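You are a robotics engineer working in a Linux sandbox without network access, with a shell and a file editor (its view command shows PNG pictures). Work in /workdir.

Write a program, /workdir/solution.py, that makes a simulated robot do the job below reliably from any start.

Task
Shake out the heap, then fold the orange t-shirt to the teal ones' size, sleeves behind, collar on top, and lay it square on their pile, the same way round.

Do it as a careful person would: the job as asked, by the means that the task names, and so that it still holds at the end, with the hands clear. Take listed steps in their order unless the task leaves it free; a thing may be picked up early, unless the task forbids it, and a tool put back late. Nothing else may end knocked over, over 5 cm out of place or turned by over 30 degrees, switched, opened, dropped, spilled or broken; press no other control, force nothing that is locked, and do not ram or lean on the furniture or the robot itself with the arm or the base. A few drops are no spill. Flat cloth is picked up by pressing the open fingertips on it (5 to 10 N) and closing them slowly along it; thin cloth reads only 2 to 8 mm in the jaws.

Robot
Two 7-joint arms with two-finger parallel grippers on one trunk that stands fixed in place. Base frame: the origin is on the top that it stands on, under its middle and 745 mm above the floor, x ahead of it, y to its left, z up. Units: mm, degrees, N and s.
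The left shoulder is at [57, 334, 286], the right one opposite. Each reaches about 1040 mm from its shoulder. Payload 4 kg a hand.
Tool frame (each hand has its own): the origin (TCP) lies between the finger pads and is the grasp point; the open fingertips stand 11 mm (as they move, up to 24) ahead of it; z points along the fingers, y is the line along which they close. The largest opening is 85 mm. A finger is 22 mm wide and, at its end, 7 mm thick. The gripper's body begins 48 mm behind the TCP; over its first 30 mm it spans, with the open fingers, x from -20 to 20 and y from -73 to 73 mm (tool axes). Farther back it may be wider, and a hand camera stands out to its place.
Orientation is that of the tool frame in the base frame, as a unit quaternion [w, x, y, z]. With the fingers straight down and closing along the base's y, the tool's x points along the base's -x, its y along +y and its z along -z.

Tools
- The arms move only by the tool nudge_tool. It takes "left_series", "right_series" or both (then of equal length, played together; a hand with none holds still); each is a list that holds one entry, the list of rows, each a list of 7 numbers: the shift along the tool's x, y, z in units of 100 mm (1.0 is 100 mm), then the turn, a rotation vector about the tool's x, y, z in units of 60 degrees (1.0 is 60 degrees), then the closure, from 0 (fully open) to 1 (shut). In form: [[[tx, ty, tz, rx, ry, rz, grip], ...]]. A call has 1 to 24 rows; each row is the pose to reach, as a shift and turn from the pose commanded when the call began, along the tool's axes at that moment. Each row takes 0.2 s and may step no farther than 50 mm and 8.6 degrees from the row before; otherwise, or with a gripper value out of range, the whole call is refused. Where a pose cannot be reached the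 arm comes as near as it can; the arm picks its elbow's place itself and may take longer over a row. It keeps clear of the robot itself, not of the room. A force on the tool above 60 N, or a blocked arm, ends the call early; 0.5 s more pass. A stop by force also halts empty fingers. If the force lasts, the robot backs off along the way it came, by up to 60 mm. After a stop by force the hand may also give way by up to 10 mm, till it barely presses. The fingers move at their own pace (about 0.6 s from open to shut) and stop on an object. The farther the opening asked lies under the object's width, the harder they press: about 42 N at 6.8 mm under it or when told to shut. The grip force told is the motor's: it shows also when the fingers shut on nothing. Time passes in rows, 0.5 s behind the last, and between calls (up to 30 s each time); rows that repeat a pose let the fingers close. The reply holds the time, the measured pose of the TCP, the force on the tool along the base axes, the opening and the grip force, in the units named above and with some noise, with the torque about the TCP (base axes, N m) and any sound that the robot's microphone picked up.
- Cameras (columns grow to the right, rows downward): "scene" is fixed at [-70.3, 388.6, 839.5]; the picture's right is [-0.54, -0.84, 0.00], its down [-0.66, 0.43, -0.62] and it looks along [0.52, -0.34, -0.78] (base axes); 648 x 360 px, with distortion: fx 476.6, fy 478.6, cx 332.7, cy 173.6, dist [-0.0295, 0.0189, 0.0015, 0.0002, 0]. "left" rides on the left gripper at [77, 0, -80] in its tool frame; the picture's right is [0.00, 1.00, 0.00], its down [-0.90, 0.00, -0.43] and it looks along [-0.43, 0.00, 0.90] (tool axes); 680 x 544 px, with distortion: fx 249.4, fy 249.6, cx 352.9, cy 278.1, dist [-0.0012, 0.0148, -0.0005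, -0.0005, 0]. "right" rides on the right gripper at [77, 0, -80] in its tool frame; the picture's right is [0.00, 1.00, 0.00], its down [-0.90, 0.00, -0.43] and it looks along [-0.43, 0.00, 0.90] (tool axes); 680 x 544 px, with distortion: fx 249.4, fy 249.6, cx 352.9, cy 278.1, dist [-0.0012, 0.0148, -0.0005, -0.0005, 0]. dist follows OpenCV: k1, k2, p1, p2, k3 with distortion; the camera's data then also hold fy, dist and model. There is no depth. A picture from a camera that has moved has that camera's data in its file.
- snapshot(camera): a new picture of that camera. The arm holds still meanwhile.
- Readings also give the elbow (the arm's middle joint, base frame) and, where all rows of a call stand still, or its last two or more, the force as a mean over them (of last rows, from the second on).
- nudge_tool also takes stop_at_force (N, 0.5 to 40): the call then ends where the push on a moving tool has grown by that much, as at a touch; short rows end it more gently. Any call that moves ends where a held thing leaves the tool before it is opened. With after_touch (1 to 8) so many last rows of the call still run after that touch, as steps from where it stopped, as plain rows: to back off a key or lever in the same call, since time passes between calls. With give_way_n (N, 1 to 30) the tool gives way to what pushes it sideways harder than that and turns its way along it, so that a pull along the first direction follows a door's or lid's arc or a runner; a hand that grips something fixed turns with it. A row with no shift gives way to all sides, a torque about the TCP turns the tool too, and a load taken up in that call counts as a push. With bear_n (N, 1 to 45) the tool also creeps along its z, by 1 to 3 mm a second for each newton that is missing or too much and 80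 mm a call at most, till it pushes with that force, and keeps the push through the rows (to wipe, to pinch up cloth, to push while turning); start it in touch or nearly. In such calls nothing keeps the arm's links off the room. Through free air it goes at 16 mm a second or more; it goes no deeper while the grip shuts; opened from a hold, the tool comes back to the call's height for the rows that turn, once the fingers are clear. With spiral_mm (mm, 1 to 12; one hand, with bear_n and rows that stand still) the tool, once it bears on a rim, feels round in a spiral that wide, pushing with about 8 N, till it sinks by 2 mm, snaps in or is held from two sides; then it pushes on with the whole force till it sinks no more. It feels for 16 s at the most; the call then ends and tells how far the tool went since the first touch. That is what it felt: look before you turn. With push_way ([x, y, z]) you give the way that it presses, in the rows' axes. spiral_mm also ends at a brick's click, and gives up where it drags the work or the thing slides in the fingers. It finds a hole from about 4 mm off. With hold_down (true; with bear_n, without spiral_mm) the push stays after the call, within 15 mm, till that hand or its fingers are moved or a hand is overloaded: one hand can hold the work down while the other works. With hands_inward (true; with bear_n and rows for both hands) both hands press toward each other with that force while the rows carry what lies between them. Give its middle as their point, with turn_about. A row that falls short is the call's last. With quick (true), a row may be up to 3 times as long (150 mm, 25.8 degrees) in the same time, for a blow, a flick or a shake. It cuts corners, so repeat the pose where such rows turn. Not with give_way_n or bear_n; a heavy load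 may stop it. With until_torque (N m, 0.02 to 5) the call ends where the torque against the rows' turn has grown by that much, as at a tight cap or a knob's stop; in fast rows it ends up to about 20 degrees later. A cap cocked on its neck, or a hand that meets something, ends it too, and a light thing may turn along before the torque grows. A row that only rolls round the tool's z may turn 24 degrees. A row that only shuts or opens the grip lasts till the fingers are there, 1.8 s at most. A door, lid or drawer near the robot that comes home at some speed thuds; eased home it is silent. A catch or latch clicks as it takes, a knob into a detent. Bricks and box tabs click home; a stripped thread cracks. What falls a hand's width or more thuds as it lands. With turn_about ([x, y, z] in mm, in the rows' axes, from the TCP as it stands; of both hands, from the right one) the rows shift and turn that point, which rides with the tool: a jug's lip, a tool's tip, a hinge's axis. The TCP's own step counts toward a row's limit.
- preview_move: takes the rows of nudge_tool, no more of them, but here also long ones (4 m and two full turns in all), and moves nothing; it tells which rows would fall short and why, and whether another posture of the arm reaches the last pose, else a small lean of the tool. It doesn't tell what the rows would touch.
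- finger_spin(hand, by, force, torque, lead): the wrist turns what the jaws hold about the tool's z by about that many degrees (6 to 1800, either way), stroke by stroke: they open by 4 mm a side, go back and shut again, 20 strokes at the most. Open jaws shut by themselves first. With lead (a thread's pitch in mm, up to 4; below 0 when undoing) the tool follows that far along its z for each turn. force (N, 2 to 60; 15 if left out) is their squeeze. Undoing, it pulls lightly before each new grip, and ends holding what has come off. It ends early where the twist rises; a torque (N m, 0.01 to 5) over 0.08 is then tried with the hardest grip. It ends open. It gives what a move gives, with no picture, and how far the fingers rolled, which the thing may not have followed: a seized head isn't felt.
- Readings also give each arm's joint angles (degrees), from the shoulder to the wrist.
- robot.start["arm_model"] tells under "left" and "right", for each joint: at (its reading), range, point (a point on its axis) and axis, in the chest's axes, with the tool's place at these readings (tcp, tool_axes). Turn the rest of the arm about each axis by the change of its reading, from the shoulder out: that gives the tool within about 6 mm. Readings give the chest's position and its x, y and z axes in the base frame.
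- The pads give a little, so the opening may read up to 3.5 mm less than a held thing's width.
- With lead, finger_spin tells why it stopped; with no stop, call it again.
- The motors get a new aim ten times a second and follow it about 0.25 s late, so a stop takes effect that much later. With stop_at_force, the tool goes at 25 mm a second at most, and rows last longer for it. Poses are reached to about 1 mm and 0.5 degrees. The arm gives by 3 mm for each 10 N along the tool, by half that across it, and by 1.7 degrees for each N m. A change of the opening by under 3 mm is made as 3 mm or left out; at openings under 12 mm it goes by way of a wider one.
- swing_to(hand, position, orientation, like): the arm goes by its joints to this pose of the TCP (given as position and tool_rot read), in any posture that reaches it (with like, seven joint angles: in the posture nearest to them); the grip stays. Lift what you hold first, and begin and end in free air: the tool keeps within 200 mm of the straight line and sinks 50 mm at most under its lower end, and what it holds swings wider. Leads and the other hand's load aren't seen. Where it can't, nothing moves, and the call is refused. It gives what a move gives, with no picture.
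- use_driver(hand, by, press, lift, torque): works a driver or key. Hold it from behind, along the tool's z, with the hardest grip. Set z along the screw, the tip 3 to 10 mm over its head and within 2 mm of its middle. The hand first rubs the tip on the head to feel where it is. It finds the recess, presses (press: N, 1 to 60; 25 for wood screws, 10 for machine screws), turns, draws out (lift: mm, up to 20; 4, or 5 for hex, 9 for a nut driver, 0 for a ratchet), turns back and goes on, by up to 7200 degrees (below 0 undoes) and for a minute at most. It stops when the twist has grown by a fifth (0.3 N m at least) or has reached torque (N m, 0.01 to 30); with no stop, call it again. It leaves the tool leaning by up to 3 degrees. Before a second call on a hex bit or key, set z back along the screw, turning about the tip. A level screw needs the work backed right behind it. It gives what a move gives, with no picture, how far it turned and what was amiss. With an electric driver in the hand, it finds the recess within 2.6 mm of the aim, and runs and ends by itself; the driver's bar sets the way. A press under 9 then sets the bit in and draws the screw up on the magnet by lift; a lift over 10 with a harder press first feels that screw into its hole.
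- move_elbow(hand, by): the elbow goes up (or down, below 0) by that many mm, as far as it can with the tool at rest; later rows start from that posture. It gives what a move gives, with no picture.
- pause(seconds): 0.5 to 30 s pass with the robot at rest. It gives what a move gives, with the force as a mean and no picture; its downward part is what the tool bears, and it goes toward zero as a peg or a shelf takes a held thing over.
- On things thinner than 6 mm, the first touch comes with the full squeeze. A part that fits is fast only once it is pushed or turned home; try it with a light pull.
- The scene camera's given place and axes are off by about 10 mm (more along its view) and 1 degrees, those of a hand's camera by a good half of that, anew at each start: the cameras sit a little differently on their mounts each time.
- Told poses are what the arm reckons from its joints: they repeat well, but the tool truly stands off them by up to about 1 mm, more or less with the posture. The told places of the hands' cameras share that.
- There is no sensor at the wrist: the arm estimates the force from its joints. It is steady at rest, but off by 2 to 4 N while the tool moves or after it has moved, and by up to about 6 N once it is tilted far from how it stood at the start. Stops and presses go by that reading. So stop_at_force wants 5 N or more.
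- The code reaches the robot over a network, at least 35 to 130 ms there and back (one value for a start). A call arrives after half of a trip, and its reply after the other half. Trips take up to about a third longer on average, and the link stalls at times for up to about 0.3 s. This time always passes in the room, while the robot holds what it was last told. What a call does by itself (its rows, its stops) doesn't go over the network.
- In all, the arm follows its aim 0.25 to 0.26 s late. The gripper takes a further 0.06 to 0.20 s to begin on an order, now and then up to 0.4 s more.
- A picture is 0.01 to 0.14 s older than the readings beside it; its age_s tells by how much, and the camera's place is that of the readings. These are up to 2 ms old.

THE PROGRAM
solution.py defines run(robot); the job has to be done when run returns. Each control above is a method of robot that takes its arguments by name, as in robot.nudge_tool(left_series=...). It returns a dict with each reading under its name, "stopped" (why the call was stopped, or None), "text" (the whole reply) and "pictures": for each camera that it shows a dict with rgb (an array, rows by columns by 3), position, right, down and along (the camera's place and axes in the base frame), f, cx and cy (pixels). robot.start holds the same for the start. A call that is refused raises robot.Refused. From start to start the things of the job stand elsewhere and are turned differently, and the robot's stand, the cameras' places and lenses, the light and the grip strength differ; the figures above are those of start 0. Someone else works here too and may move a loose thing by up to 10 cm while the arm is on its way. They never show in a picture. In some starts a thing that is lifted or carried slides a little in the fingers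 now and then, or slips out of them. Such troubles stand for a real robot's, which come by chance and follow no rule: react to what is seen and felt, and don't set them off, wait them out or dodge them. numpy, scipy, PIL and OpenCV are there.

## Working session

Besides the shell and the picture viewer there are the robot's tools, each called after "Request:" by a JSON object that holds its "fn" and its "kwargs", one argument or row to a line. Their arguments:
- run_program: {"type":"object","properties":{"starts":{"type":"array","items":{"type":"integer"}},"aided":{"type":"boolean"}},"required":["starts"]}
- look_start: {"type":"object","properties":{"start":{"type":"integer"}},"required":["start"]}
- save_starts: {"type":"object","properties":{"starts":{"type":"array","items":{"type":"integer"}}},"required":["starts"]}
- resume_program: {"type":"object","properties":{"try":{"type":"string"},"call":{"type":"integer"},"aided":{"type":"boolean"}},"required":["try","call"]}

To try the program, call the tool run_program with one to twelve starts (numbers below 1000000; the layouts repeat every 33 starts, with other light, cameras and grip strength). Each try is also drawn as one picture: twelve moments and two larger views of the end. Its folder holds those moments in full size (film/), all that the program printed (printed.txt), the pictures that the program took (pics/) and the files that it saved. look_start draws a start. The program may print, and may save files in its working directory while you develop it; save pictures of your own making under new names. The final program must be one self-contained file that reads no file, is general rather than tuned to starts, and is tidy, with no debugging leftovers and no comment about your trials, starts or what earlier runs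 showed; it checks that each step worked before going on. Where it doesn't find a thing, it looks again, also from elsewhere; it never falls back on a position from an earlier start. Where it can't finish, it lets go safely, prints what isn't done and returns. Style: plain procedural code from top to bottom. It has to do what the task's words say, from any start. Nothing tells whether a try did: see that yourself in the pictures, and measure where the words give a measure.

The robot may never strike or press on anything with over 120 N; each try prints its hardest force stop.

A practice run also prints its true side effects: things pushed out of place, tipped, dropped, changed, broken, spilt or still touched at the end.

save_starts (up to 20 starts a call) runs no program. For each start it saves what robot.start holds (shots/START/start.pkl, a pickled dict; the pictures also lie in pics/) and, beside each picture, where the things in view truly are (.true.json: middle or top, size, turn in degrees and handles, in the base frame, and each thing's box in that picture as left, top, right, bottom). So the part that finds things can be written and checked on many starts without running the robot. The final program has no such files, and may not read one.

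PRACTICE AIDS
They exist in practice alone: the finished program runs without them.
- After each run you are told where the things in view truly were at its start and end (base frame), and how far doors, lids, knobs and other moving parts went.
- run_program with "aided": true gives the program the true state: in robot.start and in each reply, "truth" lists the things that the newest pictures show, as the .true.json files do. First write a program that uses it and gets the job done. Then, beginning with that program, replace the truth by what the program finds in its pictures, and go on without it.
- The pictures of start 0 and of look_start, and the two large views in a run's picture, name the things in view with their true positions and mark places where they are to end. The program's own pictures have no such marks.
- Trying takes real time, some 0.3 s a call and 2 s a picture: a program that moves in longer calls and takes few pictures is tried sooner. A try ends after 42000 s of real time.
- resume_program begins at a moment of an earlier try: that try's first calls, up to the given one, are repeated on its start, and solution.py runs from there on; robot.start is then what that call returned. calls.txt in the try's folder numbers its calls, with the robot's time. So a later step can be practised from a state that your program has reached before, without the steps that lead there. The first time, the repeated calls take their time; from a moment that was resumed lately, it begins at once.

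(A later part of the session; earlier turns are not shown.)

```bash
cd /workdir && cat src/c*.py
```

```text
# ---------------------------------------------------------------- pictures

CELL = 2.0


def largest(mask):
    mask = ndimage.binary_opening(mask, iterations=2).astype(np.uint8)
    labels, count = ndimage.label(cv2.morphologyEx(mask, cv2.MORPH_CLOSE, cv2.getStructuringElement(cv2.MORPH_ELLIPSE, (7, 7))))
    return ndimage.binary_fill_holes(labels == 1 + np.bincount(labels.ravel())[1:].argmax()) if count else labels > 0


def picture(k, shot):
    """A shot of hand k's camera without its distortion, cut off above the fingers, with its colours told apart."""
    lens = np.array([[shot["f"], 0, shot["cx"]], [0, shot.get("fy", shot["f"]), shot["cy"]], [0, 0, 1]], float)
    rgb = cv2.undistort(np.maximum(shot["rgb"], 1), lens, np.array(shot.get("dist", [0] * 5), float))
    rgb = rgb[:int(shot["cy"] + 0.1 * shot["f"])]
    return {"hand": k, "rgb": rgb, "shown": ndimage.binary_erosion(rgb.any(-1), iterations=3), **colours(rgb), "lens": lens,
            "place": np.array(shot["position"], float), "axes": np.array([shot[a] for a in ("right", "down", "along")], float)}


def colours(rgb):
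    """How orange, how green and how warm each pixel is, and a mask of all that is as warm as wood."""
    red, green, blue = np.moveaxis(np.log(cv2.GaussianBlur(rgb.astype(np.float32), (0, 0), 1) + 4), -1, 0)
    warm = (red - blue > 0.15) & (red - green > 0.07) & (red > 4)
    return {"tint": np.stack([1.3 * red - blue, green - (red + blue) / 2, red - blue], -1), "warm": warm}


def wood_tint(pics):
    """The table's tint in the pictures of one camera, taken just in front of the robot."""
    plan = grid(np.array([220, 0]), 0, 160, 300, 5)
    return np.median(np.vstack([seen_at(p, p["tint"], plan, 0)[seen_at(p, np.uint8(p["warm"]), plan, 0) > 0] for p in pics]), 0)


def remounted(pic, mount):
    """The picture with its camera shifted and turned a little."""
    return dict(pic, place=pic["place"] + mount[:3] @ pic["axes"],
                axes=Rot.from_rotvec(mount[3:], degrees=True).as_matrix() @ pic["axes"])


def calibrated(pic):
    """The picture with its camera set right, masks of the shirts and of wood, and how like the tray it looks."""
    wood = S["wood"][pic["hand"]]
    glow, green, warmth = np.moveaxis(pic["tint"] - wood, -1, 0)
    wooden = pic["warm"] & (warmth > -0.45 * wood[2])
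    teal = (green - warmth / 2 > 0.48) & (green > 0.07) & (pic["rgb"][..., 1] > 36)
    return dict(remounted(pic, S["mounts"][pic["hand"]]), orange=largest(wooden & (glow > 0.26)), teal=largest(teal),
                wood=wooden, tray=np.where(wooden, np.clip(green / 0.03 - 1, -1, 1), -1))


def snapshot(k):
    return calibrated(picture(k, call("snapshot", camera=HANDS[k])["pictures"][HANDS[k]]))


def rays(pic, pixels):
    ray = np.c_[pixels, np.ones(len(pixels))] @ np.linalg.inv(pic["lens"]).T @ pic["axes"]
    return ray / length(ray)[:, None]


def pixels_of(pic, points, z):
    seen = (np.insert(points, 2, z, axis=-1) - pic["place"]) @ (pic["lens"] @ pic["axes"]).T
    return np.where(seen[..., 2:] > 1, seen[..., :2] / np.maximum(seen[..., 2:], 1), -9).astype(np.float32)


def grid(centre, way, along, across, cell=CELL):
    """Points round a centre, in rows along a way and columns across it."""
    steps = [np.arange(-half, half + cell / 2, cell) for half in (along, across)]
    return centre + np.stack(np.meshgrid(*steps, indexing="ij"), -1) @ axes(way)


def seen_at(pic, image, points, z):
    """What an image of the picture's size holds at a grid of points; 0 where they are out of view."""
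    return cv2.remap(image, pixels_of(pic, points, z), None, cv2.INTER_LINEAR)


def match_features(views):
    """For pairs of views: their indices, and the pixels at which both show the same features."""
    plan, finder, found = grid(np.array([400, 50]), 0, 450, 600, 1.5), cv2.SIFT_create(900, contrastThreshold=0.008), []
    for pic in views:
        grey = cv2.cvtColor(pic["rgb"], cv2.COLOR_RGB2GRAY)
        inside = cv2.erode(seen_at(pic, pic["shown"].astype(np.uint8), plan, 0), np.ones((15, 15)))
        points, looks = finder.detectAndCompute(seen_at(pic, grey, plan, 0), inside)
        spots = plan[0, 0] + np.array([p.pt[::-1] for p in points]).reshape(-1, 2) * 1.5
        found.append((pixels_of(pic, spots, 0), looks))
    pairs = []
    for a in range(len(views)):
        for b in range(a):
            if min(len(found[a][0]), len(found[b][0])) > 5:
                near = cv2.BFMatcher().knnMatch(found[a][1], found[b][1], k=2)
                sure = [m for m, rival in near if m.distance < 0.75 * rival.distance]
                pairs.append((a, b, found[a][0][[m.queryIdx for m in sure]], found[b][0][[m.trainIdx for m in sure]]))
    return pairs


def crossings(views, pairs):
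    """For each pair of rays to one feature: the angle by which they miss each other, and the height at which they cross."""
    found = []
    for a, b, at_a, at_b in pairs:
        u, v, base = rays(views[a], at_a), rays(views[b], at_b), views[b]["place"] - views[a]["place"]
        normal, off_u, off_v = np.cross(u, v), np.cross(base, u), np.cross(base, v)
        found.append([normal @ base / np.hypot(length(off_u), length(off_v)),
                      views[a]["place"][2] + u[:, 2] * dot(off_v, normal) / dot(normal, normal)])
    return np.hstack(found)


def find_mounts(views):
    """How the hand cameras sit, so that rays to one feature meet, those to the table at height 0; and the pile's height."""
    pairs, usual = match_features(views), np.array([4, 4, 4, 0.35, 0.35, 0.35])
    kinds = [np.stack([p["wood"] & ~p["orange"] & (cv2.blur(p["tray"], (5, 5)) < 0), p["teal"]]) for p in views]
    kinds = [ndimage.binary_erosion(masks, np.ones((1, 9, 9))) for masks in kinds]
    on_table, on_pile = np.hstack([kinds[a][:, at[:, 1].astype(int), at[:, 0].astype(int)] for a, _, at, _ in pairs])
    require(on_pile.any(), "the pile's height cannot be made out")

    def crossed(x):
        return crossings([remounted(pic, x.reshape(2, 6)[pic["hand"]] * usual) for pic in views], pairs)

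    def misfit(x, scale):
        miss, z = crossed(x)
        return np.r_[x, np.tanh(np.r_[miss, z[on_table] / 1500] / scale) * scale / 0.002]

    x = np.zeros(12)
    for scale in (0.02, 0.007, 0.003):
        x = least_squares(misfit, x, args=(scale,), max_nfev=8).x
    return x.reshape(2, 6) * usual, np.median(crossed(x)[1, on_pile])


def best_fit(pic, score, corners, z, centre, ways, reach):
    """The place and way at which a polygon covers the highest score, and the mean score under it."""
    half = np.ceil(np.abs(corners).max(0) / CELL) * CELL
    shape = np.zeros((2 * half / CELL + 1).astype(int), np.float32)
    cv2.fillPoly(shape, [np.round((corners + half)[:, ::-1] / CELL).astype(np.int32)], 1)
    fits = []
    for way in ways:
        points = grid(centre, way, *(half + reach))
        match = cv2.matchTemplate(cv2.GaussianBlur(seen_at(pic, score, points, z), (0, 0), 2), shape, cv2.TM_CCORR)
        at = np.array(np.unravel_index(match.argmax(), match.shape))
        fits.append((centre + (at * CELL - reach) @ axes(way), way, match.max() / shape.sum()))
    return max(fits, key=lambda fit: fit[2])


def outline(pic, mask, z):
    """The edge of a mask on the level z, as points 2 mm apart that run anticlockwise."""
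    rims = cv2.findContours(cv2.resize(mask.astype(np.uint8), None, fx=3, fy=3), cv2.RETR_EXTERNAL, cv2.CHAIN_APPROX_NONE)[0]
    require(rims, "a shirt is not in view")
    ray = rays(pic, (max(rims, key=len)[:, 0] - 1) / 3)
    edge = pic["place"][:2] + ray[:, :2] * (z - pic["place"][2]) / np.minimum(ray[:, 2:], -0.05)
    edge = ndimage.gaussian_filter1d(edge, 3, axis=0, mode="wrap")
    run = np.r_[0, length(np.diff(edge, axis=0)).cumsum()]
    return np.stack([np.interp(np.arange(0, run[-1], CELL), run, c) for c in edge.T], -1)


def find_table(pics):
    """The outward ways of the table's four edges and their distances, as far as the pictures show its top."""
    plan = grid(np.zeros(2), 0, 1100, 1100, 5)
    votes = sum(seen_at(p, np.float32(np.where(p["teal"] | p["wood"], 1.5, -1) * p["shown"]), plan, 0) for p in pics)
    votes, fits = np.sign(votes) - np.float32(0.03), []
    for way in range(-60, 30):
        at = ((grid(np.zeros(2), way, 1000, 1000, 5) + 1100) / 5).astype(np.float32)
        score = cv2.remap(votes, at[..., 1], at[..., 0], cv2.INTER_LINEAR)
        spans = [(170, 260), (170, 260)]
        for axis in (0, 1, 0, 1):
            sums = np.moveaxis(score, axis, 0)[:, slice(*spans[1 - axis])].sum(1).cumsum()
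            spans[axis] = sums[:200].argmin(), 200 + sums[200:].argmax()
        (back, front), (right, left) = (np.array(spans) - 200) * 5.0
        fits.append((np.diff(sums[list(spans[1])])[0], way + 90.0 * np.arange(4), np.array([front, left, -back, -right])))
    return max(fits, key=lambda fit: fit[0])[1:]


def rectangle(edge):
    """The centre, way and half sizes of the smallest rectangle round some points, with its way along its length."""
    centre, size, way = cv2.minAreaRect(edge.astype(np.float32))
    return np.array(centre), way + 90 * (size[0] < size[1]), np.sort(size)[::-1] / 2


def find_pile(pic, top):
    """The pile, from a picture taken above it; its way runs from the collar to the fold."""
    rims, ways = [outline(pic, pic["teal"], z) for z in (top - 6, 12)], np.arange(360.0)
    middle = rims[0].mean(0)
    reach = np.min([np.interp(ways, heading(rim - middle), length(rim - middle), period=360) for rim in rims], 0)
    edge = middle + (reach * unit(ways)).T
    centre, way, half = rectangle(edge)
    require(half[1] > half[0] / 2, "what looks teal is no pile of shirts")
    ends = (edge - centre) @ unit(way)
    hollow = -box_distance(edge, centre, way, half)
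    if hollow[ends > 0.6 * half[0]].mean() > hollow[ends < -0.6 * half[0]].mean():
        way += 180
    half[1] = find_band(edge, way)[3].mean()
    return {"centre": centre, "way": wrap(way), "half": half, "top": top, "edge": local(edge, centre, way), "pic": pic}


def find_tray(pic, sizes):
    """The tray under the pile, with the one of some half sizes that fits it best."""
    pile, score = S["pile"], np.float32(np.where(pic["orange"] | pic["teal"] | ~pic["shown"], 0, pic["tray"] + 0.2))
    fits = [(*best_fit(pic, score, box_corners(half), 10, pile["centre"], pile["way"] + np.arange(-10, 11), 70), half)
            for half in sizes]
    centre, way, _, half = max(fits, key=lambda fit: fit[2] * fit[3].prod())
    return {"centre": centre, "way": way, "half": half}


# ---------------------------------------------------------------- the shirt's outline

def area(edge):
    return cv2.contourArea(edge.astype(np.float32))


def extreme(edge, way, slack=1.5):
    """The middle of the part of an outline that reaches farthest in a way."""
    reach = edge @ unit(way)
    return edge[reach > reach.max() - slack].mean(0)


def end_at(points, across, end=1):
    """How far an outline, given along and across, reaches toward its far (1) or near (-1) end at some places across."""
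    off = np.abs(points[:, 1] - np.array(across)[..., None])
    return np.where(off < off.min(-1, keepdims=True) + 2, end * points[:, 0], -np.inf).max(-1)


def side_at(points, along, side):
    """How far an outline reaches to its left (1) or right (-1) at some places along."""
    return end_at(points[:, ::-1], along, side)


def find_collar(points):
    """The middle between the two peaks that a collar makes in the far end of an outline, and how marked they are."""
    across = np.arange(-50, 51, 2.0)
    ends = np.maximum(end_at(points, across[:, None] + [-72, -52, 0, 52, 72]), points[:, 0].max() - 45)
    score = ndimage.gaussian_filter1d(ends @ [-0.35, 0.85, -1, 0.85, -0.35], 2)
    return np.array([ends[score.argmax(), [1, 3]].mean(), across[score.argmax()]]), score.max()


def neckline(pic, collar, way, z):
    """How dark a seam arcs across the way from a collar's tips, at the depth of a front neckline."""
    deep, across = np.mgrid[25:90, -40:41]
    arcs = collar + np.stack([deep - across ** 2 / 65, across], -1) @ axes(way)
    shade = np.log(seen_at(pic, np.float32(pic["rgb"][..., :2].sum(-1)), arcs, z).mean(1) + 1)
    return (ndimage.grey_closing(shade, 15) - shade)[12:-12].max()


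def find_axis(edge, way, sides=SIDES, half=0):
    """Of a shirt at full length: the hem's middle, the way and distance to the collar, and how clearly that shows.

    The middle is taken to lie half in from the given sides.
    """
    hem = edge.mean(0)
    for _ in range(3):
        points = local(edge, hem, way)
        waist = 80 - np.median(end_at(points, np.arange(-40, 41, 10), -1))
        across = np.mean([s * (np.median(side_at(points, waist + np.arange(-30, 31, 10), s)) - half) for s in sides])
        collar, clear = find_collar(points - (waist, across))
        hem, way = hem + (waist, across) @ axes(way) - 80 * unit(way + heading(collar)), way + heading(collar)
    return hem, way, length(collar) + 80, clear


def find_band(edge, way):
    """Of a shirt with its sides folded in: its middle, way and length, and its half widths from the near end on."""
    centre = edge.mean(0)
    for _ in range(4):
        points = local(edge, centre, way)
        near, far = points[:, 0].min(), points[:, 0].max()
        along = np.linspace(near + 38, far - 38, 9)
        halves = np.array([side_at(points, along, s) for s in SIDES])
        slope, off = np.polyfit(along - along.mean(), (halves[0] - halves[1]) / 2, 1)
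        centre, way = centre + (along.mean(), off) @ axes(way), way + np.degrees(np.arctan(slope))
    return centre, way, far - near, halves
```

```bash
cd /workdir && cat src/d*.py
```

```text
# ---------------------------------------------------------------- going, looking, pinching

LEAD = 5


def swing(k, q):
    """Take arm k to a pose by its joints, with the elbow up; tells whether it could."""
    try:
        call("swing_to", hand=HANDS[k], position=behind(q, TIP).tolist(),
             orientation=np.roll(orient(q).as_quat(), 1).tolist(), like=[float(j) for j in arm(k, q)[1]])
    except Setback:
        return False
    S["aim"][k, :6] = measured(k)[:6]
    require(not S["now"].get("stopped"), "an arm has met something on its way")
    return True


def travel(pairs):
    """Move the empty hands through free air, and put an arm's posture right where it drifts."""
    for part in np.array_split(np.array(pairs), (len(pairs) + 1) // 2):
        try:
            track(part, 110)
        except Setback:
            if S["now"].get("stopped"):
                break
        for k, q in enumerate(part[-1]):
            if np.abs(wrap(reading(k, "joint angles") - arm(k, q)[1])).max() > 25:
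                swing(k, q)
    for k in (0, 1, 0):
        if length(measured(k)[:6] - pairs[-1][k, :6]) > 6:
            swing(k, pairs[-1][k])
        S["aim"][k, :6] = measured(k)[:6]


def reachable(pairs):
    try:
        return elbows_clear(pairs) and "short" not in call("preview_move", **series(pairs[:24]))["text"]
    except Setback:
        return False


def approach(path, turns=(0, 180)):
    """Bring the hands over the start of a path; gives the path as they can follow it."""
    path = [[alter(q, (0, 0, 100)) for q in path[0]], *path]
    for margin, rank in ((12, 0), (28, 0), (20, 1), (20, 2)):
        pairs = plan(path, margin, LEAD, turns)[rank % len(turns) ** 2]
        travel(pairs[:LEAD + 1])
        if length(S["aim"] - pairs[LEAD]).max() < 30 and reachable(pairs[LEAD + 1:]):
            return pairs[LEAD + 1:]
    raise Setback("the arms cannot follow the path")


def onward(path):
    """A path as the hands can follow it from where they stand."""
    for margin in (12, 28, 45):
        pairs = plan(path, margin)[0]
        if reachable(pairs):
            return pairs
    raise Setback("the arms cannot follow the path")


def alone(k, poses):
    """A path for hand k, with the other hand waiting aside."""
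    waiting = aside(1 - k, poses)
    return [[q, waiting][::SIDES[k]] for q in poses]


def easiest(choices):
    """Of choices of a hand, its poses and a price, the index of the one that strains the arm least."""
    return np.argmin([price + sum(arm_strain(k, wound(k, np.array(poses)), 25)[1:]).max() for k, poses, price in choices])


def view(centre, way, height):
    """A picture from above a place, with its long side along a way."""
    choices = []
    for k in (0, 1):
        for turn in (90, 270):
            for lean in range(-20, 40, 4):
                q = frame(centre, way + turn)(70 - 0.12 * height, 0, 0, opening=85)
                q[4:6] = lean * unit(heading(SHOULDERS[k, :2] - centre))
                poses = wound(k, alter(q, back=height)[None])
                choices.append((k, poses, lean ** 2 + 0.2 * np.abs(poses[0] - S["aim"][k])[[0, 1, 3]].sum()))
    k, poses, _ = choices[easiest(choices)]
    travel(plan(alone(k, poses), 15, LEAD)[0])
    return snapshot(k)


def survey(height):
    """Pictures all over the table from both hands."""
    views = []
    for x, ys, yaw in ((330, (170, -170), 90), (300, (200, -200), 0), (380, (300, -230), -90)):
        pair = np.array([[x, y, height, 180 + s * yaw, 0, 0, 85] for s, y in zip(SIDES, ys)], float)
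        if not views:
            for k in [k for k in (0, 1) if not swing(k, pair[k])]:
                swing(k, pair[k])
        travel([pair])
        views += [snapshot(k) for k in (0, 1)]
    return views


def spot(colour, pics):
    """Roughly where a colour lies on the table, or None."""
    plan = grid(np.array([300, 0]), 0, 700, 800, 10)
    votes = sum(seen_at(p, np.float32(p[colour] - 0.4 * p["shown"]), plan, 20) for p in pics)
    found = largest((votes > 0.3) & (past_edges(plan).max(-1) < 0))
    return plan[found].mean(0) if found.any() else None


def look(colour, centre, way, height):
    """A picture from above that shows all of the shirts of one colour; searches where they are not as expected."""
    for attempt in range(6):
        if centre is None:
            centre = spot(colour, survey(400 - 25 * attempt))
        if centre is not None:
            pic = view(centre, way, height)
            if pic[colour].sum() < 1500 or area(outline(pic, pic[colour], 10)) > 220000:
                centre = None
                continue
            edge = outline(pic, pic[colour], 10)
            cut = seen_at(pic, np.uint8(ndimage.binary_erosion(pic["shown"], iterations=2)), edge[None], 10)[0] == 0
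            edge = local(edge, centre, way)
            off = (edge.max(0) + edge.min(0)) / 2
            if length(off) < 45 + 15 * attempt and cut.sum() < 12 + 8 * attempt ** 2:
                return pic
            if cut.any():
                off += 30 * unit(heading(edge[cut].mean(0) - off))
            centre = centre + off @ axes(way)
    raise Setback(f"no {colour} shirt is to be seen")


def follow_pile(pic):
    """Correct the pile's place from a picture in which the orange shirt covers some of it."""
    pile = S["pile"]
    score = np.float32(np.select([pic["orange"], pic["teal"], pic["shown"]], [0, 1, -1], -0.2))
    kept, best = (best_fit(pic, score, pile["edge"], pile["top"] - 6, pile["centre"], pile["way"] + turns, reach)
                  for turns, reach in ((np.zeros(1), 0), (np.arange(-24, 25, 2), 120)))
    if best[2] > kept[2] + 0.08:
        pile.update(centre=best[0], way=best[1])
    pile["pic"] = pic


def see_pile():
    """Look where the pile and its tray stand."""
    pile, edge = S["pile"], S["shirt"]["edge"]
    if distance_to("pile", np.vstack([edge, edge.mean(0)])).min() < 0:
        follow_pile(view(pile["centre"], pile["way"], 330))
    else:
        found = find_pile(look("teal", pile["centre"], pile["way"], 330), pile["top"])
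        pile.update(centre=found["centre"], way=pile["way"] + wrap(2 * (found["way"] - pile["way"])) / 2, pic=found["pic"])
    S["tray"] = find_tray(pile["pic"], [S["tray"]["half"]])


def expect(centre, way, height, thickness, end):
    """Note where the shirt is about to lie, from what height to look at it, and by which end to take it next."""
    S["shirt"].update(centre=centre, way=way, height=height, thickness=thickness, end=end)


def see_shirt():
    """Look at the orange shirt and note its outline."""
    shirt = S["shirt"]
    pic, z = look("orange", shirt["centre"], shirt["way"], shirt["height"]), shirt["thickness"]
    if distance_to("pile", outline(pic, pic["orange"], z).mean(0)) < 0:
        z += S["pile"]["top"]
        follow_pile(pic)
    edge = outline(pic, pic["orange"], z)
    shirt.update(pic=pic, edge=edge, centre=edge.mean(0), z=z)


def check_unmoved(hands, pic, colour, z):
    """Check from close by that the cloth under some hands still lies as in an earlier picture.

    A second doubt straight after the fresh look that the first has led to is put down to the light.
    """
    changed = 0
    for k in hands:
        near, points = snapshot(k), grid(S["aim"][k, :2], 0, 70, 70)
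        then, now, *shown = (seen_at(p, np.uint8(p[name]), points, z) > 0 for name in (colour, "shown") for p in (pic, near))
        changed = max(changed, ndimage.binary_erosion((then != now) & shown[0] & shown[1], iterations=3).sum())
    S["doubt"] = changed > 200 and not S["doubt"]
    require(not S["doubt"], f"the {colour} cloth seems to have moved")


def check_held():
    require(all(reading(k, "finger_gap") >= 1 for k in (0, 1)), "a hand holds nothing")


def touch(k, q):
    """The height at which hand k meets something as it comes down from a pose."""
    pair = S["aim"].copy()
    pair[k] = q
    track([pair])
    pair[k, 2] = 2
    try:
        track([pair], 5, stop_at_force=8)
    except Setback:
        pass
    return S["aim"][k, 2]


def pinch(opened, shut):
    """Set the open fingertips down and close them slowly; rows that also stir the hand keep their pace."""
    corner = np.outer([8 * abs(orient(q).apply([1, 0, 0])[2]) for q in opened], np.eye(7)[2])
    opened, steps = opened + corner, int(np.ceil(opened[:, 6].min() / 14))
    keys = list(subdivide([[alter(q, back=by) for q in opened] for by in (14, 0, -0.3)], 22))
    for i in range(1, steps + 2):
        pair = opened + min(1, i / steps) * (shut - opened) * [1, 1, 0, 0, 0, 0, 1]
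        keys.append([alter(q, orient(q).apply([0.8 * (-1) ** i, 0, 0])) for q in pair])
    track(keys)
    check_held()


def let_go(pairs):
    """Open the fingers where they stand, then draw off through some pairs of poses."""
    track([[alter(q, (0, 0, up), opening=gone[6]) for q, gone in zip(S["aim"], pairs[0])] for up in (1.5, 3)])
    track(pairs)


def by_rim(side, by=0, turn=0, yaw=90):
    """Poses that take the tray by the rim of its side 0, 1, 2 or 3, shift and turn it, and leave it."""
    (centre, way), rim = tray_place(), S["tray"]["half"][side % 2] - 3
    stations = (0, 0, 5.5, 22), (0, 0, 5.5, 0), (0.5, 0, 5.5, 0), (1, 0, 5.5, 0), (1, 6, 25, 20), (1, 30, 120, 20)
    return [frame(centre + t * by, way + 90 * side + t * turn)(rim + out, 0, z, yaw, opening, (18, 0))
            for t, out, z, opening in stations]


def slide_tray(centre, way):
    """Take the pile's tray by its rim, where that is free, and slide it over the table to a place."""
    tray, pile, shirt, choices = S["tray"], S["pile"], S["shirt"], []
    by, turn = centre - tray["centre"], wrap(way - tray["way"])
    for side in range(4):
        for k, yaw in ((0, 90), (0, 270), (1, 90), (1, 270)):
            poses = by_rim(side, by, turn, yaw)
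            free = min(distance_to("pile", poses[0]), length(shirt["edge"] - poses[0][:2]).min() + 8)
            choices.append((k, poses, 20 * over(28 - free) - 0.3 * by @ unit(tray["way"] + 90 * side)))
    k, poses, _ = choices[easiest(choices)]
    pairs = approach(alone(k, poses), (0,))
    check_unmoved([k], pile["pic"], "teal", pile["top"])
    pinch(*pairs[:2])
    track(pairs[2:4], 20)

    def carried(points):
        return centre + local(points, tray["centre"], tray["way"]) @ axes(way)

    if distance_to("pile", shirt["edge"].mean(0)) < 0:
        shirt["edge"] = carried(shirt["edge"])
    pile.update(centre=carried(pile["centre"]), way=pile["way"] + turn)
    tray.update(centre=centre, way=way)
    let_go(pairs[4:])


def move_tray(centre, way):
    """Slide the tray until it is seen to stand at a place; tells whether it does."""
    for _ in range(4):
        try:
            slide_tray(centre, way)
        except Setback as trouble:
            print(f"slide_tray: {trouble}.")
            set_down()
        see_pile()
        if length(centre - S["tray"]["centre"]) < 25 and abs(wrap(way - S["tray"]["way"])) < 15:
            return True
    return False


def put_tray_back(centre, way):
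    """Slide the tray back to where it stood, unless the shirt is left in its way; tells whether it is there."""
    edge = S["shirt"]["edge"]
    if distance_to("pile", edge.mean(0)) > 0 and box_distance(edge, centre, way, S["tray"]["half"]).min() < 0:
        return False
    try:
        see_pile()
        return move_tray(centre, way)
    except Setback:
        return False


def get_bearings(robot):
    """Survey the table, set the cameras right, and find the pile, its tray and the heap."""
    S.clear()
    S.update(robot=robot, now=robot.start, start=robot.start["time"], model=robot.start["arm_model"], shirt={}, doubt=False,
             mounts=np.zeros((2, 6)), wood=np.zeros((2, 3)), table=(90.0 * np.arange(4), np.array([600, 450, 200, 450])))
    S["aim"] = np.array([measured(k) for k in (0, 1)])
    views = [picture(k, robot.start["pictures"][HANDS[k]]) for k in (0, 1)] + survey(380)
    S["wood"] = [wood_tint(views[k::2]) for k in (0, 1)]
    views = [calibrated(pic) for pic in views]
    S["table"] = find_table(views)
    views.append(look("teal", spot("teal", views), S["table"][0][0], 330))
    S["mounts"], top = find_mounts(views)
    views = [calibrated(pic) for pic in views]
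    S["table"] = find_table(views)
    S["pile"] = find_pile(views[-1], top)
    S["tray"] = find_tray(views[-1], [S["pile"]["half"] + margin for margin in range(24, 50, 4)])
    S["tray"] = find_tray(views[-1], grid(S["tray"]["half"], 0, 4, 4).reshape(-1, 2))
    expect(spot("orange", views), S["table"][0][0], 330, 10, 1)
    see_shirt()
```

```bash
cd /workdir && cat src/e*.py src/f*.py
```

```text
# ---------------------------------------------------------------- holding the shirt

def both(at, rows, opening=0):
    """Mirrored pairs of poses, closing along the way, from rows of along, across, z and the wrists' lean along."""
    return [[at(along, s * across, z, 90, opening, (lean, 0)) for s in SIDES] for along, across, z, lean in rows]


def leaving(pair, away):
    """Pairs of poses in which the open hands stroke off from a pair, each by its shift, and rise."""
    return [[alter(q, np.add(by, (0, 0, up)), opening=30) for q, by in zip(pair, away)] for up in (0, 110)]


def shift(way, along, across=0, up=4):
    return [*((along, across) @ axes(way)), up]


def off_tray(point, way):
    """A point of the shirt's edge, moved in along a way as far as it takes for a pinch there to miss the tray's rim."""
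    points = point[:2] + np.outer(np.arange(0, 81, 4), unit(way))
    return points[np.argmax(distance_to("tray", points) > 22)]


def take(path):
    """Pinch the shirt from the first pair of a path to the second; gives the rest as the hands can follow it."""
    path = np.array(path)
    path[:3, :, 2] += S["pile"]["top"] * (distance_to("tray", path[1]) < 15)
    pairs = approach(path)
    hands = np.nonzero(pairs[1, :, 6] == 0)[0]
    check_unmoved(hands, S["shirt"]["pic"], "orange", S["shirt"]["z"])
    for k in hands[distance_to("tray", pairs[1, hands]) < 15]:
        pairs[:2, k, 2] = touch(k, alter(pairs[0, k], (0, 0, 40)))
    pinch(*pairs[:2])
    return pairs[2:]


def lay(pairs, halt=0):
    """Carry what is pinched along a path, with a halt after so many pairs, and leave it by the last two."""
    if halt:
        track(pairs[:halt])
        check_held()
    track(pairs[halt:-2])
    let_go(pairs[-2:])


def set_down():
    """After a setback: lower what still hangs from the hands onto the free part of the table, let go and rise."""
    holding = [k for k, q in enumerate(S["aim"]) if q[6] == 0 and q[2] > 130 and reading(k, "finger_gap") > 1]
    try:
        if holding:
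            half = np.clip(length(S["aim"][0, :2] - S["aim"][1, :2]) / 2, 70, 110)
            hem, way = S["room"]
            at = frame(hem - np.mean([SIDES[k] for k in holding]) * 50 * unit(way + 90), way)
            track(onward(both(at, [(120, half, S["aim"][:, 2].max(), 0), (260, half, 70, 0)])))
    except (Setback, Knock) as trouble:
        print(f"Could not lower the shirt: {trouble}.")
    try:
        let_go([[alter(q, back=np.clip(150 - q[2], 5, 120), opening=max(q[6], 30)) for q in S["aim"]]])
    except (Setback, Knock) as trouble:
        print(f"Could not draw back: {trouble}.")


# ---------------------------------------------------------------- how the shirt lies

def coverage():
    """The shirt's area, counted in folded ones."""
    return area(S["shirt"]["edge"]) / area(S["pile"]["edge"])


def hem_corners():
    """The left and right corner at the end where a spread shirt has its hem."""
    shirt = S["shirt"]
    way = shirt["way"]
    for _ in range(2):
        found = np.array([extreme(shirt["edge"], way + s * (90 - 45 * shirt["end"])) for s in SIDES])
        way = heading(found[0] - found[1]) - 90
    return found


def between(ends):
    """The middle between two places to pinch, the way square to their line, and half their distance."""
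    way = wrap(heading(ends[0] - ends[1]) - 90)
    left, right = (off_tray(end, way - s * 90) for end, s in zip(ends, SIDES))
    return (left + right) / 2, way, length(left - right) / 2


def far_ends():
    """The two ends of the shirt to shake it by, the left one first: of a spread shirt, its sleeves."""
    edge = S["shirt"]["edge"]
    if is_open():
        return np.array([extreme(edge, S["shirt"]["way"] + s * (90 + 15 * S["shirt"]["end"]), 12) for s in SIDES])
    way = max(S["table"][0][0] + np.arange(-65, 115), key=lambda a: np.ptp(edge @ unit(a + 90)))
    for _ in range(5):
        way = heading(extreme(edge, way + 90, 22) - extreme(edge, way - 90, 22)) - 90
    return np.array([extreme(edge, way + s * 107, 12) for s in SIDES])


def body(side=0):
    """The hem's middle, the way, the length and the outline of a shirt at full length, judged without the given side."""
    edge = S["shirt"]["edge"]
    half = S["shirt"]["waist"] if side > 0 else S["pile"]["half"][1]
    hem, way, tall, collar = find_axis(edge, S["shirt"]["way"], [-side] if side else SIDES, half)
    require(tall > 3.4 * S["pile"]["half"][0] and collar > 3, "the shirt does not lie at full length")
    return hem, way, tall, local(edge, hem, way)


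def band():
    return find_band(S["shirt"]["edge"], S["shirt"]["way"])


def is_open():
    return coverage() > 1.7


def is_spread():
    left, right = hem_corners()
    return is_open() and 3 < length(left - right) / S["pile"]["half"][1] < 4


def is_flat():
    _, _, tall, points = body()
    halves = np.array([side_at(points, [70, 110, 150, 190, tall - 90], s) for s in SIDES])
    S["shirt"]["waist"] = halves[:, :2].mean()
    halves /= S["pile"]["half"][1]
    return S["shirt"]["end"] < 0 and coverage() > 3.33 and halves.min() > 1.53 and halves[:, :3].max() < 2.12


def is_smooth():
    """Whether the flat shirt has no large wrinkles, and no part of its hem tucked under."""
    points = body()[3]
    return coverage() > 3.45 and abs(np.diff(end_at(points, np.multiply(SIDES, S["shirt"]["waist"] - 22), -1))[0]) < 20


def is_side_folded(side):
    _, _, tall, points = body(side)
    return side_at(points, np.linspace(40, tall - 45, 12), side).max() < S["pile"]["half"][1] + 21


def is_folded():
    """Whether the shirt is a packet of about the folded ones' size."""
    _, _, tall, halves = band()
    along, across = 2 * (S["pile"]["half"] + ROUNDING)
    return abs(tall - along) < 45 and np.abs(halves.sum(0) - across).max() < 45


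def overhang():
    """How far the shirt reaches beyond the pile: at its far and left edge, and at its near and right one."""
    pile = S["pile"]
    points = local(S["shirt"]["edge"], pile["centre"], pile["way"])
    return np.array([points.max(0), -points.min(0)]) - pile["half"] - ROUNDING


def is_on_pile():
    beyond = overhang()
    displaced = (np.abs(beyond).max(0) > 21) & (np.abs(beyond[0] - beyond[1]) > 16)
    return not displaced.any() and abs(wrap(band()[1] - S["pile"]["way"])) < 9


def collar_shows():
    """Whether the front of the collar lies on top, in the middle of the near end."""
    (centre, way, _, _), shirt = band(), S["shirt"]
    collar, _ = find_collar(local(shirt["edge"], centre, way + 180))
    seams = [neckline(shirt["pic"], centre - (collar + (0, off)) @ axes(way), way, shirt["z"]) for off in range(-12, 13, 4)]
    return abs(collar[1]) < 25 and max(seams) > 0.035


# ---------------------------------------------------------------- the steps; each may be told to bite deeper

def free_shirt(deeper):
    """Hold the tray by its far rim and pull away the cloth that has caught on it."""
    edge, (centre, way) = S["shirt"]["edge"], tray_place()
    caught = edge[distance_to("tray", edge).argmin()]
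    at, side = frame(caught, heading(edge[length(edge - caught) < 50].mean(0) - caught)), round((heading(centre - caught) - way) / 90)
    pull = [at(34 + deeper + by, 0, z, 0, opening, (14, 0))
            for by, z, opening in ((0, 0, 45), (0, 0, 0), (10, 7, 0), (66, 7, 0), (66, 25, 30), (66, 120, 30))]
    pairs = approach(np.swapaxes([by_rim(side), pull], 0, 1))
    pinch(*pairs[:2])
    track(pairs[2:4], 10)
    let_go(pairs[4:])


def shake_out(deeper):
    """Lift the shirt by two far ends, draw them apart, shake it, and draw it toward the robot onto the table."""
    (middle, way, half), air = between(far_ends()), frame(np.array([420, 0]), S["room"][1] / 2)
    heap, half, widest = frame(middle, way), half - 6 - deeper, 2.45 * S["pile"]["half"][1]
    path = [[heap(0, s * half, 0, 90, opening, (0, s * 15)) for s in SIDES] for opening in (45, 0)]
    half = min(half + 20, widest - 10)
    pairs = take(path + both(heap, [(0, half, 130, 0)]) + both(air, [(0, half, 370, 0), (0, widest, 350, 0)]))
    track(pairs[:2])
    check_held()
    try:
        track(pairs[2:], 10, stop_at_force=6)
        half = widest
    except Setback:
        half = length(S["aim"][0, :2] - S["aim"][1, :2]) / 2 - 12
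    check_held()
    low, high = onward(both(air, [(0, half - 4, 320, 0), (0, half - 8, 430, 0)]))
    track([low] + [high, high, low, low] * 3, 140)
    check_held()
    _, hem, way = spread_room([tray_place()], half)[0]
    path = both(frame(hem, way), [(110, half, 340, 0), *np.c_[spread_path(half), np.zeros(4)]])
    expect(hem - 145 * unit(way), way, 390, 5, 1)
    lay(onward(path + leaving(path[-1], [shift(way, 0, s * 12, 12) for s in SIDES])), 1)


def lay_flat(deeper):
    """Lift the shirt by the corners of its hem and draw it toward the robot onto the table, so that it lies face down.

    It is drawn over the table twice: it hangs with a belly toward the side it lay on, and only lands smooth on that side.
    """
    middle, way, half = between(hem_corners())
    now, half, inward = frame(middle, way), half - 14, -S["shirt"]["end"] * (12 + deeper)
    hem, way = S["room"]
    stroke = [(along, half + 3, z, 0) for along, z in ((355, 400), (505, 445), (452, 417), (387, 373), (222, 190), (85, 42))]
    path = both(now, [(inward, half, -1, 0)], 45) + both(now, [(inward, half, -1, 0), (2 * inward, half, 70, 0)])
    path += both(frame(hem, way), 2 * stroke + [(45, half, 6, 0)])
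    pairs = take(path + leaving(path[-1], [shift(way, -40, s * 5, -3) for s in SIDES]))
    expect(hem + 214 * unit(way), way, 390, 5, -1)
    lay(pairs, 3)


def fold_side(deeper, side):
    """Fold the left (1) or right (-1) side over the back, at the hem and at the sleeve, or where it still sticks out."""
    hem, way, tall, points = body(side)
    at, half = frame(hem, way), S["pile"]["half"][1]
    corner = extreme(points[points[:, 0] < 120], side * 135)
    cuff = extreme(points[points[:, 0] > tall / 2], side * 84, 8)
    places = [(corner[0] + 16, half - 10, 35, 4), (cuff[0], half - 6 - side, 55, -4)]
    if side_at(points, [corner[0] + 16, cuff[0]], side).min() < half + 19:
        places = [(np.clip(extreme(points, side * 90, 8)[0], 16, tall - 40), half, 35, 4)]
    paths = []
    for along, crease, stroke, up in places:
        rim = off_tray(at(along, side * side_at(points, along, side), 0), way - side * 90)
        grip = side * local(rim, hem, way)[1] - 26 - deeper / 2
        radius = max(grip - crease, 8)
        poses = [at(along, side * (grip + 20), -1, opening=40), at(along, side * grip, -1)]
        poses += [at(along, side * (grip - radius * (1 - np.cos(t))), max(0.85 * radius * np.sin(t), 18 - 2 * side),
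                     lean=(0, -side * 20 * t / np.pi)) for t in np.radians([35, 75, 120, 180])]
        paths.append(poses + [q for q, in leaving(poses[-1:], [shift(way, 0, -side * stroke, up)])])
    if len(paths) == 2:
        pairs = take(np.swapaxes(paths, 0, 1))
    else:
        pairs = take(alone(easiest([(k, paths[0], 0) for k in (0, 1)]), paths[0]))
    expect(hem + (tall / 2, -50 * (side > 0)) @ axes(way), way, 340, 7, -1)
    lay(pairs)


def fold_in_half(deeper):
    """Fold the hem over the back toward the collar, to the length of the folded ones."""
    centre, way, tall, halves = band()
    require(tall > 3.4 * S["pile"]["half"][0], "the shirt does not lie at full length")
    at, across = frame(centre, way), (halves[:, 0] - 17) * SIDES
    grips = 15 + deeper - end_at(local(S["shirt"]["edge"], centre, way), across, -1)
    droop = 0.5 * max(past_edges(at(tall / 2, 0, 0)).max(), 0)
    crease = tall / 2 + droop - 2 * S["pile"]["half"][0] - 22
    path = [[at(a, b, 0, 90, opening) for a, b in zip(grips, across)] for opening in (45, 0)]
    for t in np.radians([30, 65, 100, 140, 180]):
        path.append([at(crease - r * np.cos(t), b, max(0.85 * r * np.sin(t), 32), 90, 0, (30 * t / np.pi, 0))
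                     for r, b in zip(crease - grips, across)])
    pairs = take(path + leaving(path[-1], [shift(way, 20)] * 2))
    expect(centre + (crease + 125) * unit(way), way, 300, 15, -1)
    lay(pairs)


def lay_on_pile(deeper):
    """Lift the folded shirt by its fold, so that its front faces the robot, and draw it onto the pile, collar first."""
    see_pile()
    (centre, way, tall, halves), pile, end = band(), S["pile"], S["shirt"]["end"]
    across = (halves[:, 0 if end < 0 else -1] - 20) * SIDES
    along = end * (end_at(local(S["shirt"]["edge"], centre, way), across, end) - 11 - deeper)
    now, then = frame(centre, way), frame(pile["centre"], way + wrap(pile["way"] - way))
    half, top, last = np.ptp(across) / 2, pile["top"] + 6, pile["half"][0] - 31
    clear = top + max(tall, 2 * pile["half"][0]) - 28
    path = [[now(a, b, 3, 90, opening) for a, b in zip(along, across)] for opening in (50, 0)]
    path += both(now, [(along.mean() - 15 * end, half, 90, 0), (along.mean() - 110 * end, half, clear + 35, 0)])
    path += both(then, [(last - 250, half, clear + 28, 0), (last - 200, half, clear, 0), (last - 135, half, clear - 45, 10),
                        (last - 35, half, top + 48, 25), (last, half, top + 15, 30)])
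    pairs = take(path + leaving(path[-1], [shift(pile["way"], 25)] * 2))
    expect(pile["centre"], pile["way"], 300, 18, 1)
    lay(pairs, 3)


def pat_sides(deeper):
    """Stroke the sides of the shirt on the pile up and inward, where they bulge most."""
    pile = S["pile"]
    at, points, paths = frame(pile["centre"], pile["way"]), local(S["shirt"]["edge"], pile["centre"], pile["way"]), []
    for s in SIDES:
        along, across = extreme(points[points[:, 0] < 50], s * 90, 6)
        flush, top = pile["half"][1] + ROUNDING + 11, pile["top"]
        out = max(s * across + 22, flush + 12)
        stroke = (out, 26), (flush + 5, 26), (flush + 3, top + 12), (flush - 12 - deeper, top + 15), (out, top + 25), (out, 150)
        paths.append([at(along, s * b, z, 90, 36) for b, z in stroke])
    pairs = approach(np.swapaxes(paths, 0, 1))
    track(pairs, 20)


# ---------------------------------------------------------------- the job

def perform(step, *arguments):
    """Do a step, let go safely if it fails, and look at what came of it."""
    try:
        step(*arguments)
    except Setback as trouble:
        print(f"{step.__name__}: {trouble}.")
        set_down()
    see_shirt()


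def holds(check, *arguments):
    try:
        return check(*arguments)
    except Setback:
        return False


def achieve(check, step, tries, *arguments):
    """Repeat a step, biting a little deeper each time, until its check holds; tells whether it does."""
    for attempt in range(tries):
        if not holds(check, *arguments):
            perform(step, 5 * attempt, *arguments)
    return holds(check, *arguments)


def spread_flat():
    """Shake the shirt out and lay it face down; tells whether it lies so."""
    perform(shake_out, 6 * is_open())
    if not achieve(is_open, shake_out, 2):
        return False
    achieve(is_spread, shake_out, 1)
    if achieve(is_flat, lay_flat, 2):
        achieve(is_smooth, lay_flat, 1)
    return holds(is_flat)


def fold_and_stack():
    """Take the shirt from wherever it lies onto the pile; gives what is not done, or None."""
    if not spread_flat():
        return "the shirt is not spread flat"
    if not all(achieve(is_side_folded, fold_side, 3, side) for side in SIDES):
        return "the shirt's sides are not folded in"
    achieve(is_folded, fold_in_half, 3)
    for attempt in range(4):
        if is_folded() and not is_on_pile():
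            perform(lay_on_pile, 3 * attempt)
    if not is_folded():
        return "the shirt is not folded to size"
    return None if is_on_pile() else "the shirt does not lie square on the pile"


def do_shirt():
    """Fold and stack the shirt, beginning anew after a mishap, and check the result."""
    undone = fold_and_stack()
    while undone and S["now"]["time"] < S["start"] + PATIENCE:
        undone = fold_and_stack()
    require(not undone, undone)
    require(np.abs(overhang().sum(0)).max() < 25, "the shirt is not quite the size of the others")
    require(collar_shows(), "the collar is not seen in the middle on top")


def do_job(robot):
    """Make room, do the shirt, and put the tray back."""
    home = None
    try:
        get_bearings(robot)
        place = better_tray_place()
        if place:
            home = tray_place()
            move_tray(*place)
            see_shirt()
        require(achieve(is_off_tray, free_shirt, 3), "the shirt is caught on the tray")
        S["room"] = flat_room([tray_place()])[0][1:]
        do_shirt()
    except Setback as trouble:
        print(f"Not done: {trouble}.")
    if home and not put_tray_back(*home):
        print("Not done: the tray is not back in its place.")


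def run(robot):
    try:
        do_job(robot)
    except Knock as knock:
        print(f"Not done: the job is broken off, as an arm has met something unforeseen ({knock}).")
        set_down()
```

```bash
cd /workdir && cat dev/x22.py dev/res.py dev/e8.py dev/hook.py dev/mk2.sh; ls runs | tail -20
```

```text
def do_job(robot):
    get_bearings(robot)
    perform(pat_sides, 0)
    perform(pat_sides, 10)
# usage: RUN start keepidx -> dev/state.py (get_bearings override for resume)
exec(open('/workdir/dev/u.py').read())
import base64
run_,s,i=sys.argv[1:4]; d=rd(run_,s); cams(d,True); fs=sorted(glob.glob(d+'/pics/*t.png'))
p=load(keeps(run_,s)[int(i)]); views=[calibrated(raw(f)) for f in fs[:9]]
st=dict(wood=S['wood'],mounts=S['mounts'],table=find_table(views),pile=p['pile'],shirt=p['shirt'],doubt=False,tag=p['tag'])
S['pile']=p0=find_pile(views[-1],p['pile']['top']); t=find_tray(views[-1],[np.array([143.5,124])])
st['tray']=dict(t,centre=p['pile']['centre']+local(t['centre'],p0['centre'],p0['way'])@axes(p['pile']['way']),way=t['way']+p['pile']['way']-p0['way'])
st['model']=pickle.load(open(f'/workdir/shots/{int(s)%33}/start.pkl','rb'))['arm_model']
def lit(v):
    if isinstance(v,np.ndarray): return 'np.array(%s)'%np.round(v.astype(float),4).tolist()
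    if isinstance(v,dict): return '{'+','.join('%r:%s'%(k,lit(x)) for k,x in v.items())+'}'
    if isinstance(v,(list,tuple)): return '['+','.join(map(lit,v))+']'
    return repr(v.item() if hasattr(v,'item') else v)
open('/workdir/dev/state.py','w').write('\ndef get_bearings(robot):\n    S.update(%s, robot=robot, now=robot.start, start=0)\n    S["aim"] = np.array([measured(k) for k in (0, 1)]); S["room"] = flat_room([tray_place()])[0][1:]\n'%lit(st))
print(p['tag'],'call',p['n'])

_perform, _see_shirt, _slide, _setdown, _print = perform, see_shirt, slide_tray, set_down, print
def print(*a): _print(*a); log("SETBACK", *a)
def perform(step, *a):
    S["tag"] = {"shake_out": "shake", "lay_flat": "flat", "fold_in_half": "half", "lay_on_pile": "pile", "pat_sides": "pat", "free_shirt": "free"}.get(step.__name__) or ("left" if a[1] > 0 else "right")
    log("STEP", S["tag"]); _perform(step, *a)
def slide_tray(*a):
    log("STEP", "tray"); log("REP tray", S["tray"]["centre"].round(), round(S["tray"]["way"]), "to", a[0].round(), round(a[1])); _slide(*a)
def see_shirt():
    _see_shirt(); tag = S.get("tag", "heap"); sh = S["shirt"]; keep(sh["pic"]); out = [tag, "t %.0f cov %.2f" % (S["now"]["time"], coverage())]
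    try:
        if tag == "heap": out += [S["pile"]["half"].round(), S["pile"]["top"], S["table"][1]]
        if tag == "shake": c = hem_corners(); out += ["hem %.0f edge %.0f" % (length(c[0] - c[1]), past_edges(sh["edge"]).max())]
        if tag in ("flat", "left", "right"):
            hem, way, tall, p = body({"left": 1, "right": -1}.get(tag, 0))
            out += ["tall %.0f edge %.0f" % (tall, past_edges(sh["edge"]).max())] + [side_at(p, np.linspace(40, tall - 45, 5), s).round().tolist() for s in SIDES]
        if tag == "flat": out += ["hem", (-end_at(p, [135, 0, -135], -1)).round().tolist()]
        if tag in ("half", "pile", "pat"):
            c, way, tall, h = band(); out += ["tall %.0f" % tall, h.sum(0)[::2].round().tolist()]
        if tag in ("pile", "pat"):
            out += ["beyond", overhang().T.round().tolist(), round(wrap(way - S["pile"]["way"]), 1), is_on_pile(), collar_shows(), "collar", find_collar(local(sh["edge"], c, way + 180))[0].round().tolist()]
    except Setback as e: out += [e]
    log("REP", *out)
_run = run
def run(robot):
    try: _run(robot)
    except Exception as e:
        import traceback; log("CRASH", traceback.format_exc()); _print("CRASH", repr(e)[:150])

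import time as _t, json as _j
_T0=_t.time(); _call=call; _LOG=open("log.txt","w")
def log(*a):
    _LOG.write(" ".join(map(str,a))+"\n"); _LOG.flush()
def call(name,**kw):
    try: r=_call(name,**kw)
    except Exception as e:
        log("REFUSED",name,e); raise
    S["n"]=S.get("n",0)+1
    if r.get("truth"):
        S.setdefault("truth",{})
        for t in r["truth"]:
            n=t["name"].split()[0]
            if n!="folded" or t["centre"][2]>25: S["truth"][n]=t
    ex=[l for l in r["text"].split("\n") if not l.startswith(("time","left_","right_","chest","left joints","right joints"))]
    if name=="preview_move": log(S["n"],name,r["text"][:400].replace("\n"," | ")); return r
    if name=="snapshot":
        log(S["n"],name,kw["camera"],"TRUTH",_j.dumps(r.get("truth"))); return r
    n=S["now"]
    log(S["n"],name,"t=%.1f real %.0f"%(n["time"],_t.time()-_T0),*[f'| {np.round(measured(k)[:6]).astype(int).tolist()} g {n[h+"_finger_gap"]} F {np.round(n[h+"_wrist_force"]).astype(int).tolist()} sw {swivel(k):.0f} j {np.round(n[h+"_joint angles"]).astype(int).tolist()}' for k,h in enumerate(HANDS)],*(["!!",ex] if ex else []))
    return r
def swivel(k):
    reach = behind(measured(k), TIP + HAND) - SHOULDERS[k]
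    a, b = np.cross(reach, reading(k, "elbow") - SHOULDERS[k]), np.cross(reach, [0, 0, 1])
    return np.degrees(np.arctan2(length(np.cross(a, b)), a @ b))
import pickle as _p
def keep(pic):
    S["kept"]=S.get("kept",0)+1
    _p.dump(dict({k:pic[k] for k in ("rgb","lens","place","axes")},truth=S.get("truth"),n=S["n"],pile={k:v for k,v in S["pile"].items() if k!="pic"},shirt={k:v for k,v in S["shirt"].items() if k!="pic"},tag=S.get("tag","heap")),open("keep%02d.pkl"%S["kept"],"wb"))
_ec=elbows_clear
def elbows_clear(keys):
    ok=_ec(keys)
    if not ok: log("ELBOW",np.round(np.array(keys)[-1]).tolist())
    return ok
#!/bin/sh
# usage: mk2.sh extra files (relative to /workdir)
cd /workdir; cat src/a_motion.py dev/hook.py src/b_plan.py src/c_see.py src/d_steps.py src/e_cloth.py src/f_run.py "$@" > solution.py; python3 -m py_compile solution.py && wc solution.py
018_start249
018_start253
018_start260
018_start261
018_start262
018_start263
019_start262
020_start264
020_start272
020_start274
020_start275
020_start276
020_start284
020_start285
020_start286
020_start287
020_start289
020_start292
020_start295
021_start295
```

```bash
cd /workdir && python3 dev/res.py 020 284 6 && sh dev/mk2.sh dev/state.py dev/x22.py dev/e8.py
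```

```text
pile call 146
 1459 10702 86431 solution.py
```

Request:
{"fn": "resume_program", "kwargs": {
  "try": "020_start284",
  "call": 146
}}

```text
start 284: the program ran to its end; ended at 284 s after 19 calls; force stops 0; side effects: none; picture: runs/022_start284/film.png
truly, at the start (base frame, mm): orange t-shirt middle [236.0, 29.0, 31.0], its own corners (two of the hem, then the upper outer ends) [[267.0, 44.0, 8.0], [240.0, 48.0, 1.0], [169.0, 109.0, 1.0], [273.0, -67.0, 2.0]], the middle of its top edge [194.0, 8.0, 2.0], 21% lying open; folded teal t-shirt middle [276.0, 345.0, 36.0], turned 90.0 degrees; folded teal t-shirt middle [277.0, 354.0, 15.0], turned 87.0 degrees; linen tray middle [277.0, 350.0, 6.0], turned 89.0 degrees
truly, at the end (base frame, mm): orange t-shirt middle [290.0, 341.0, 60.0], its own corners (two of the hem, then the upper outer ends) [[182.0, 251.0, 50.0], [179.0, 395.0, 52.0], [296.0, 321.0, 60.0], [268.0, 378.0, 60.0]], the middle of its top edge [177.0, 339.0, 48.0], 28% lying open; folded teal t-shirt middle [276.0, 346.0, 36.0], turned 89.0 degrees; folded teal t-shirt middle [277.0, 354.0, 15.0], turned 87.0 degrees; linen tray middle [277.0, 350.0, 6.0], turned 89.0 degrees
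truly, parts that move: balcony door left sash slides from 0 (shut) to 600 (open) mm: 0 at the start, 0 to 0 on the way, 0 at the end
```

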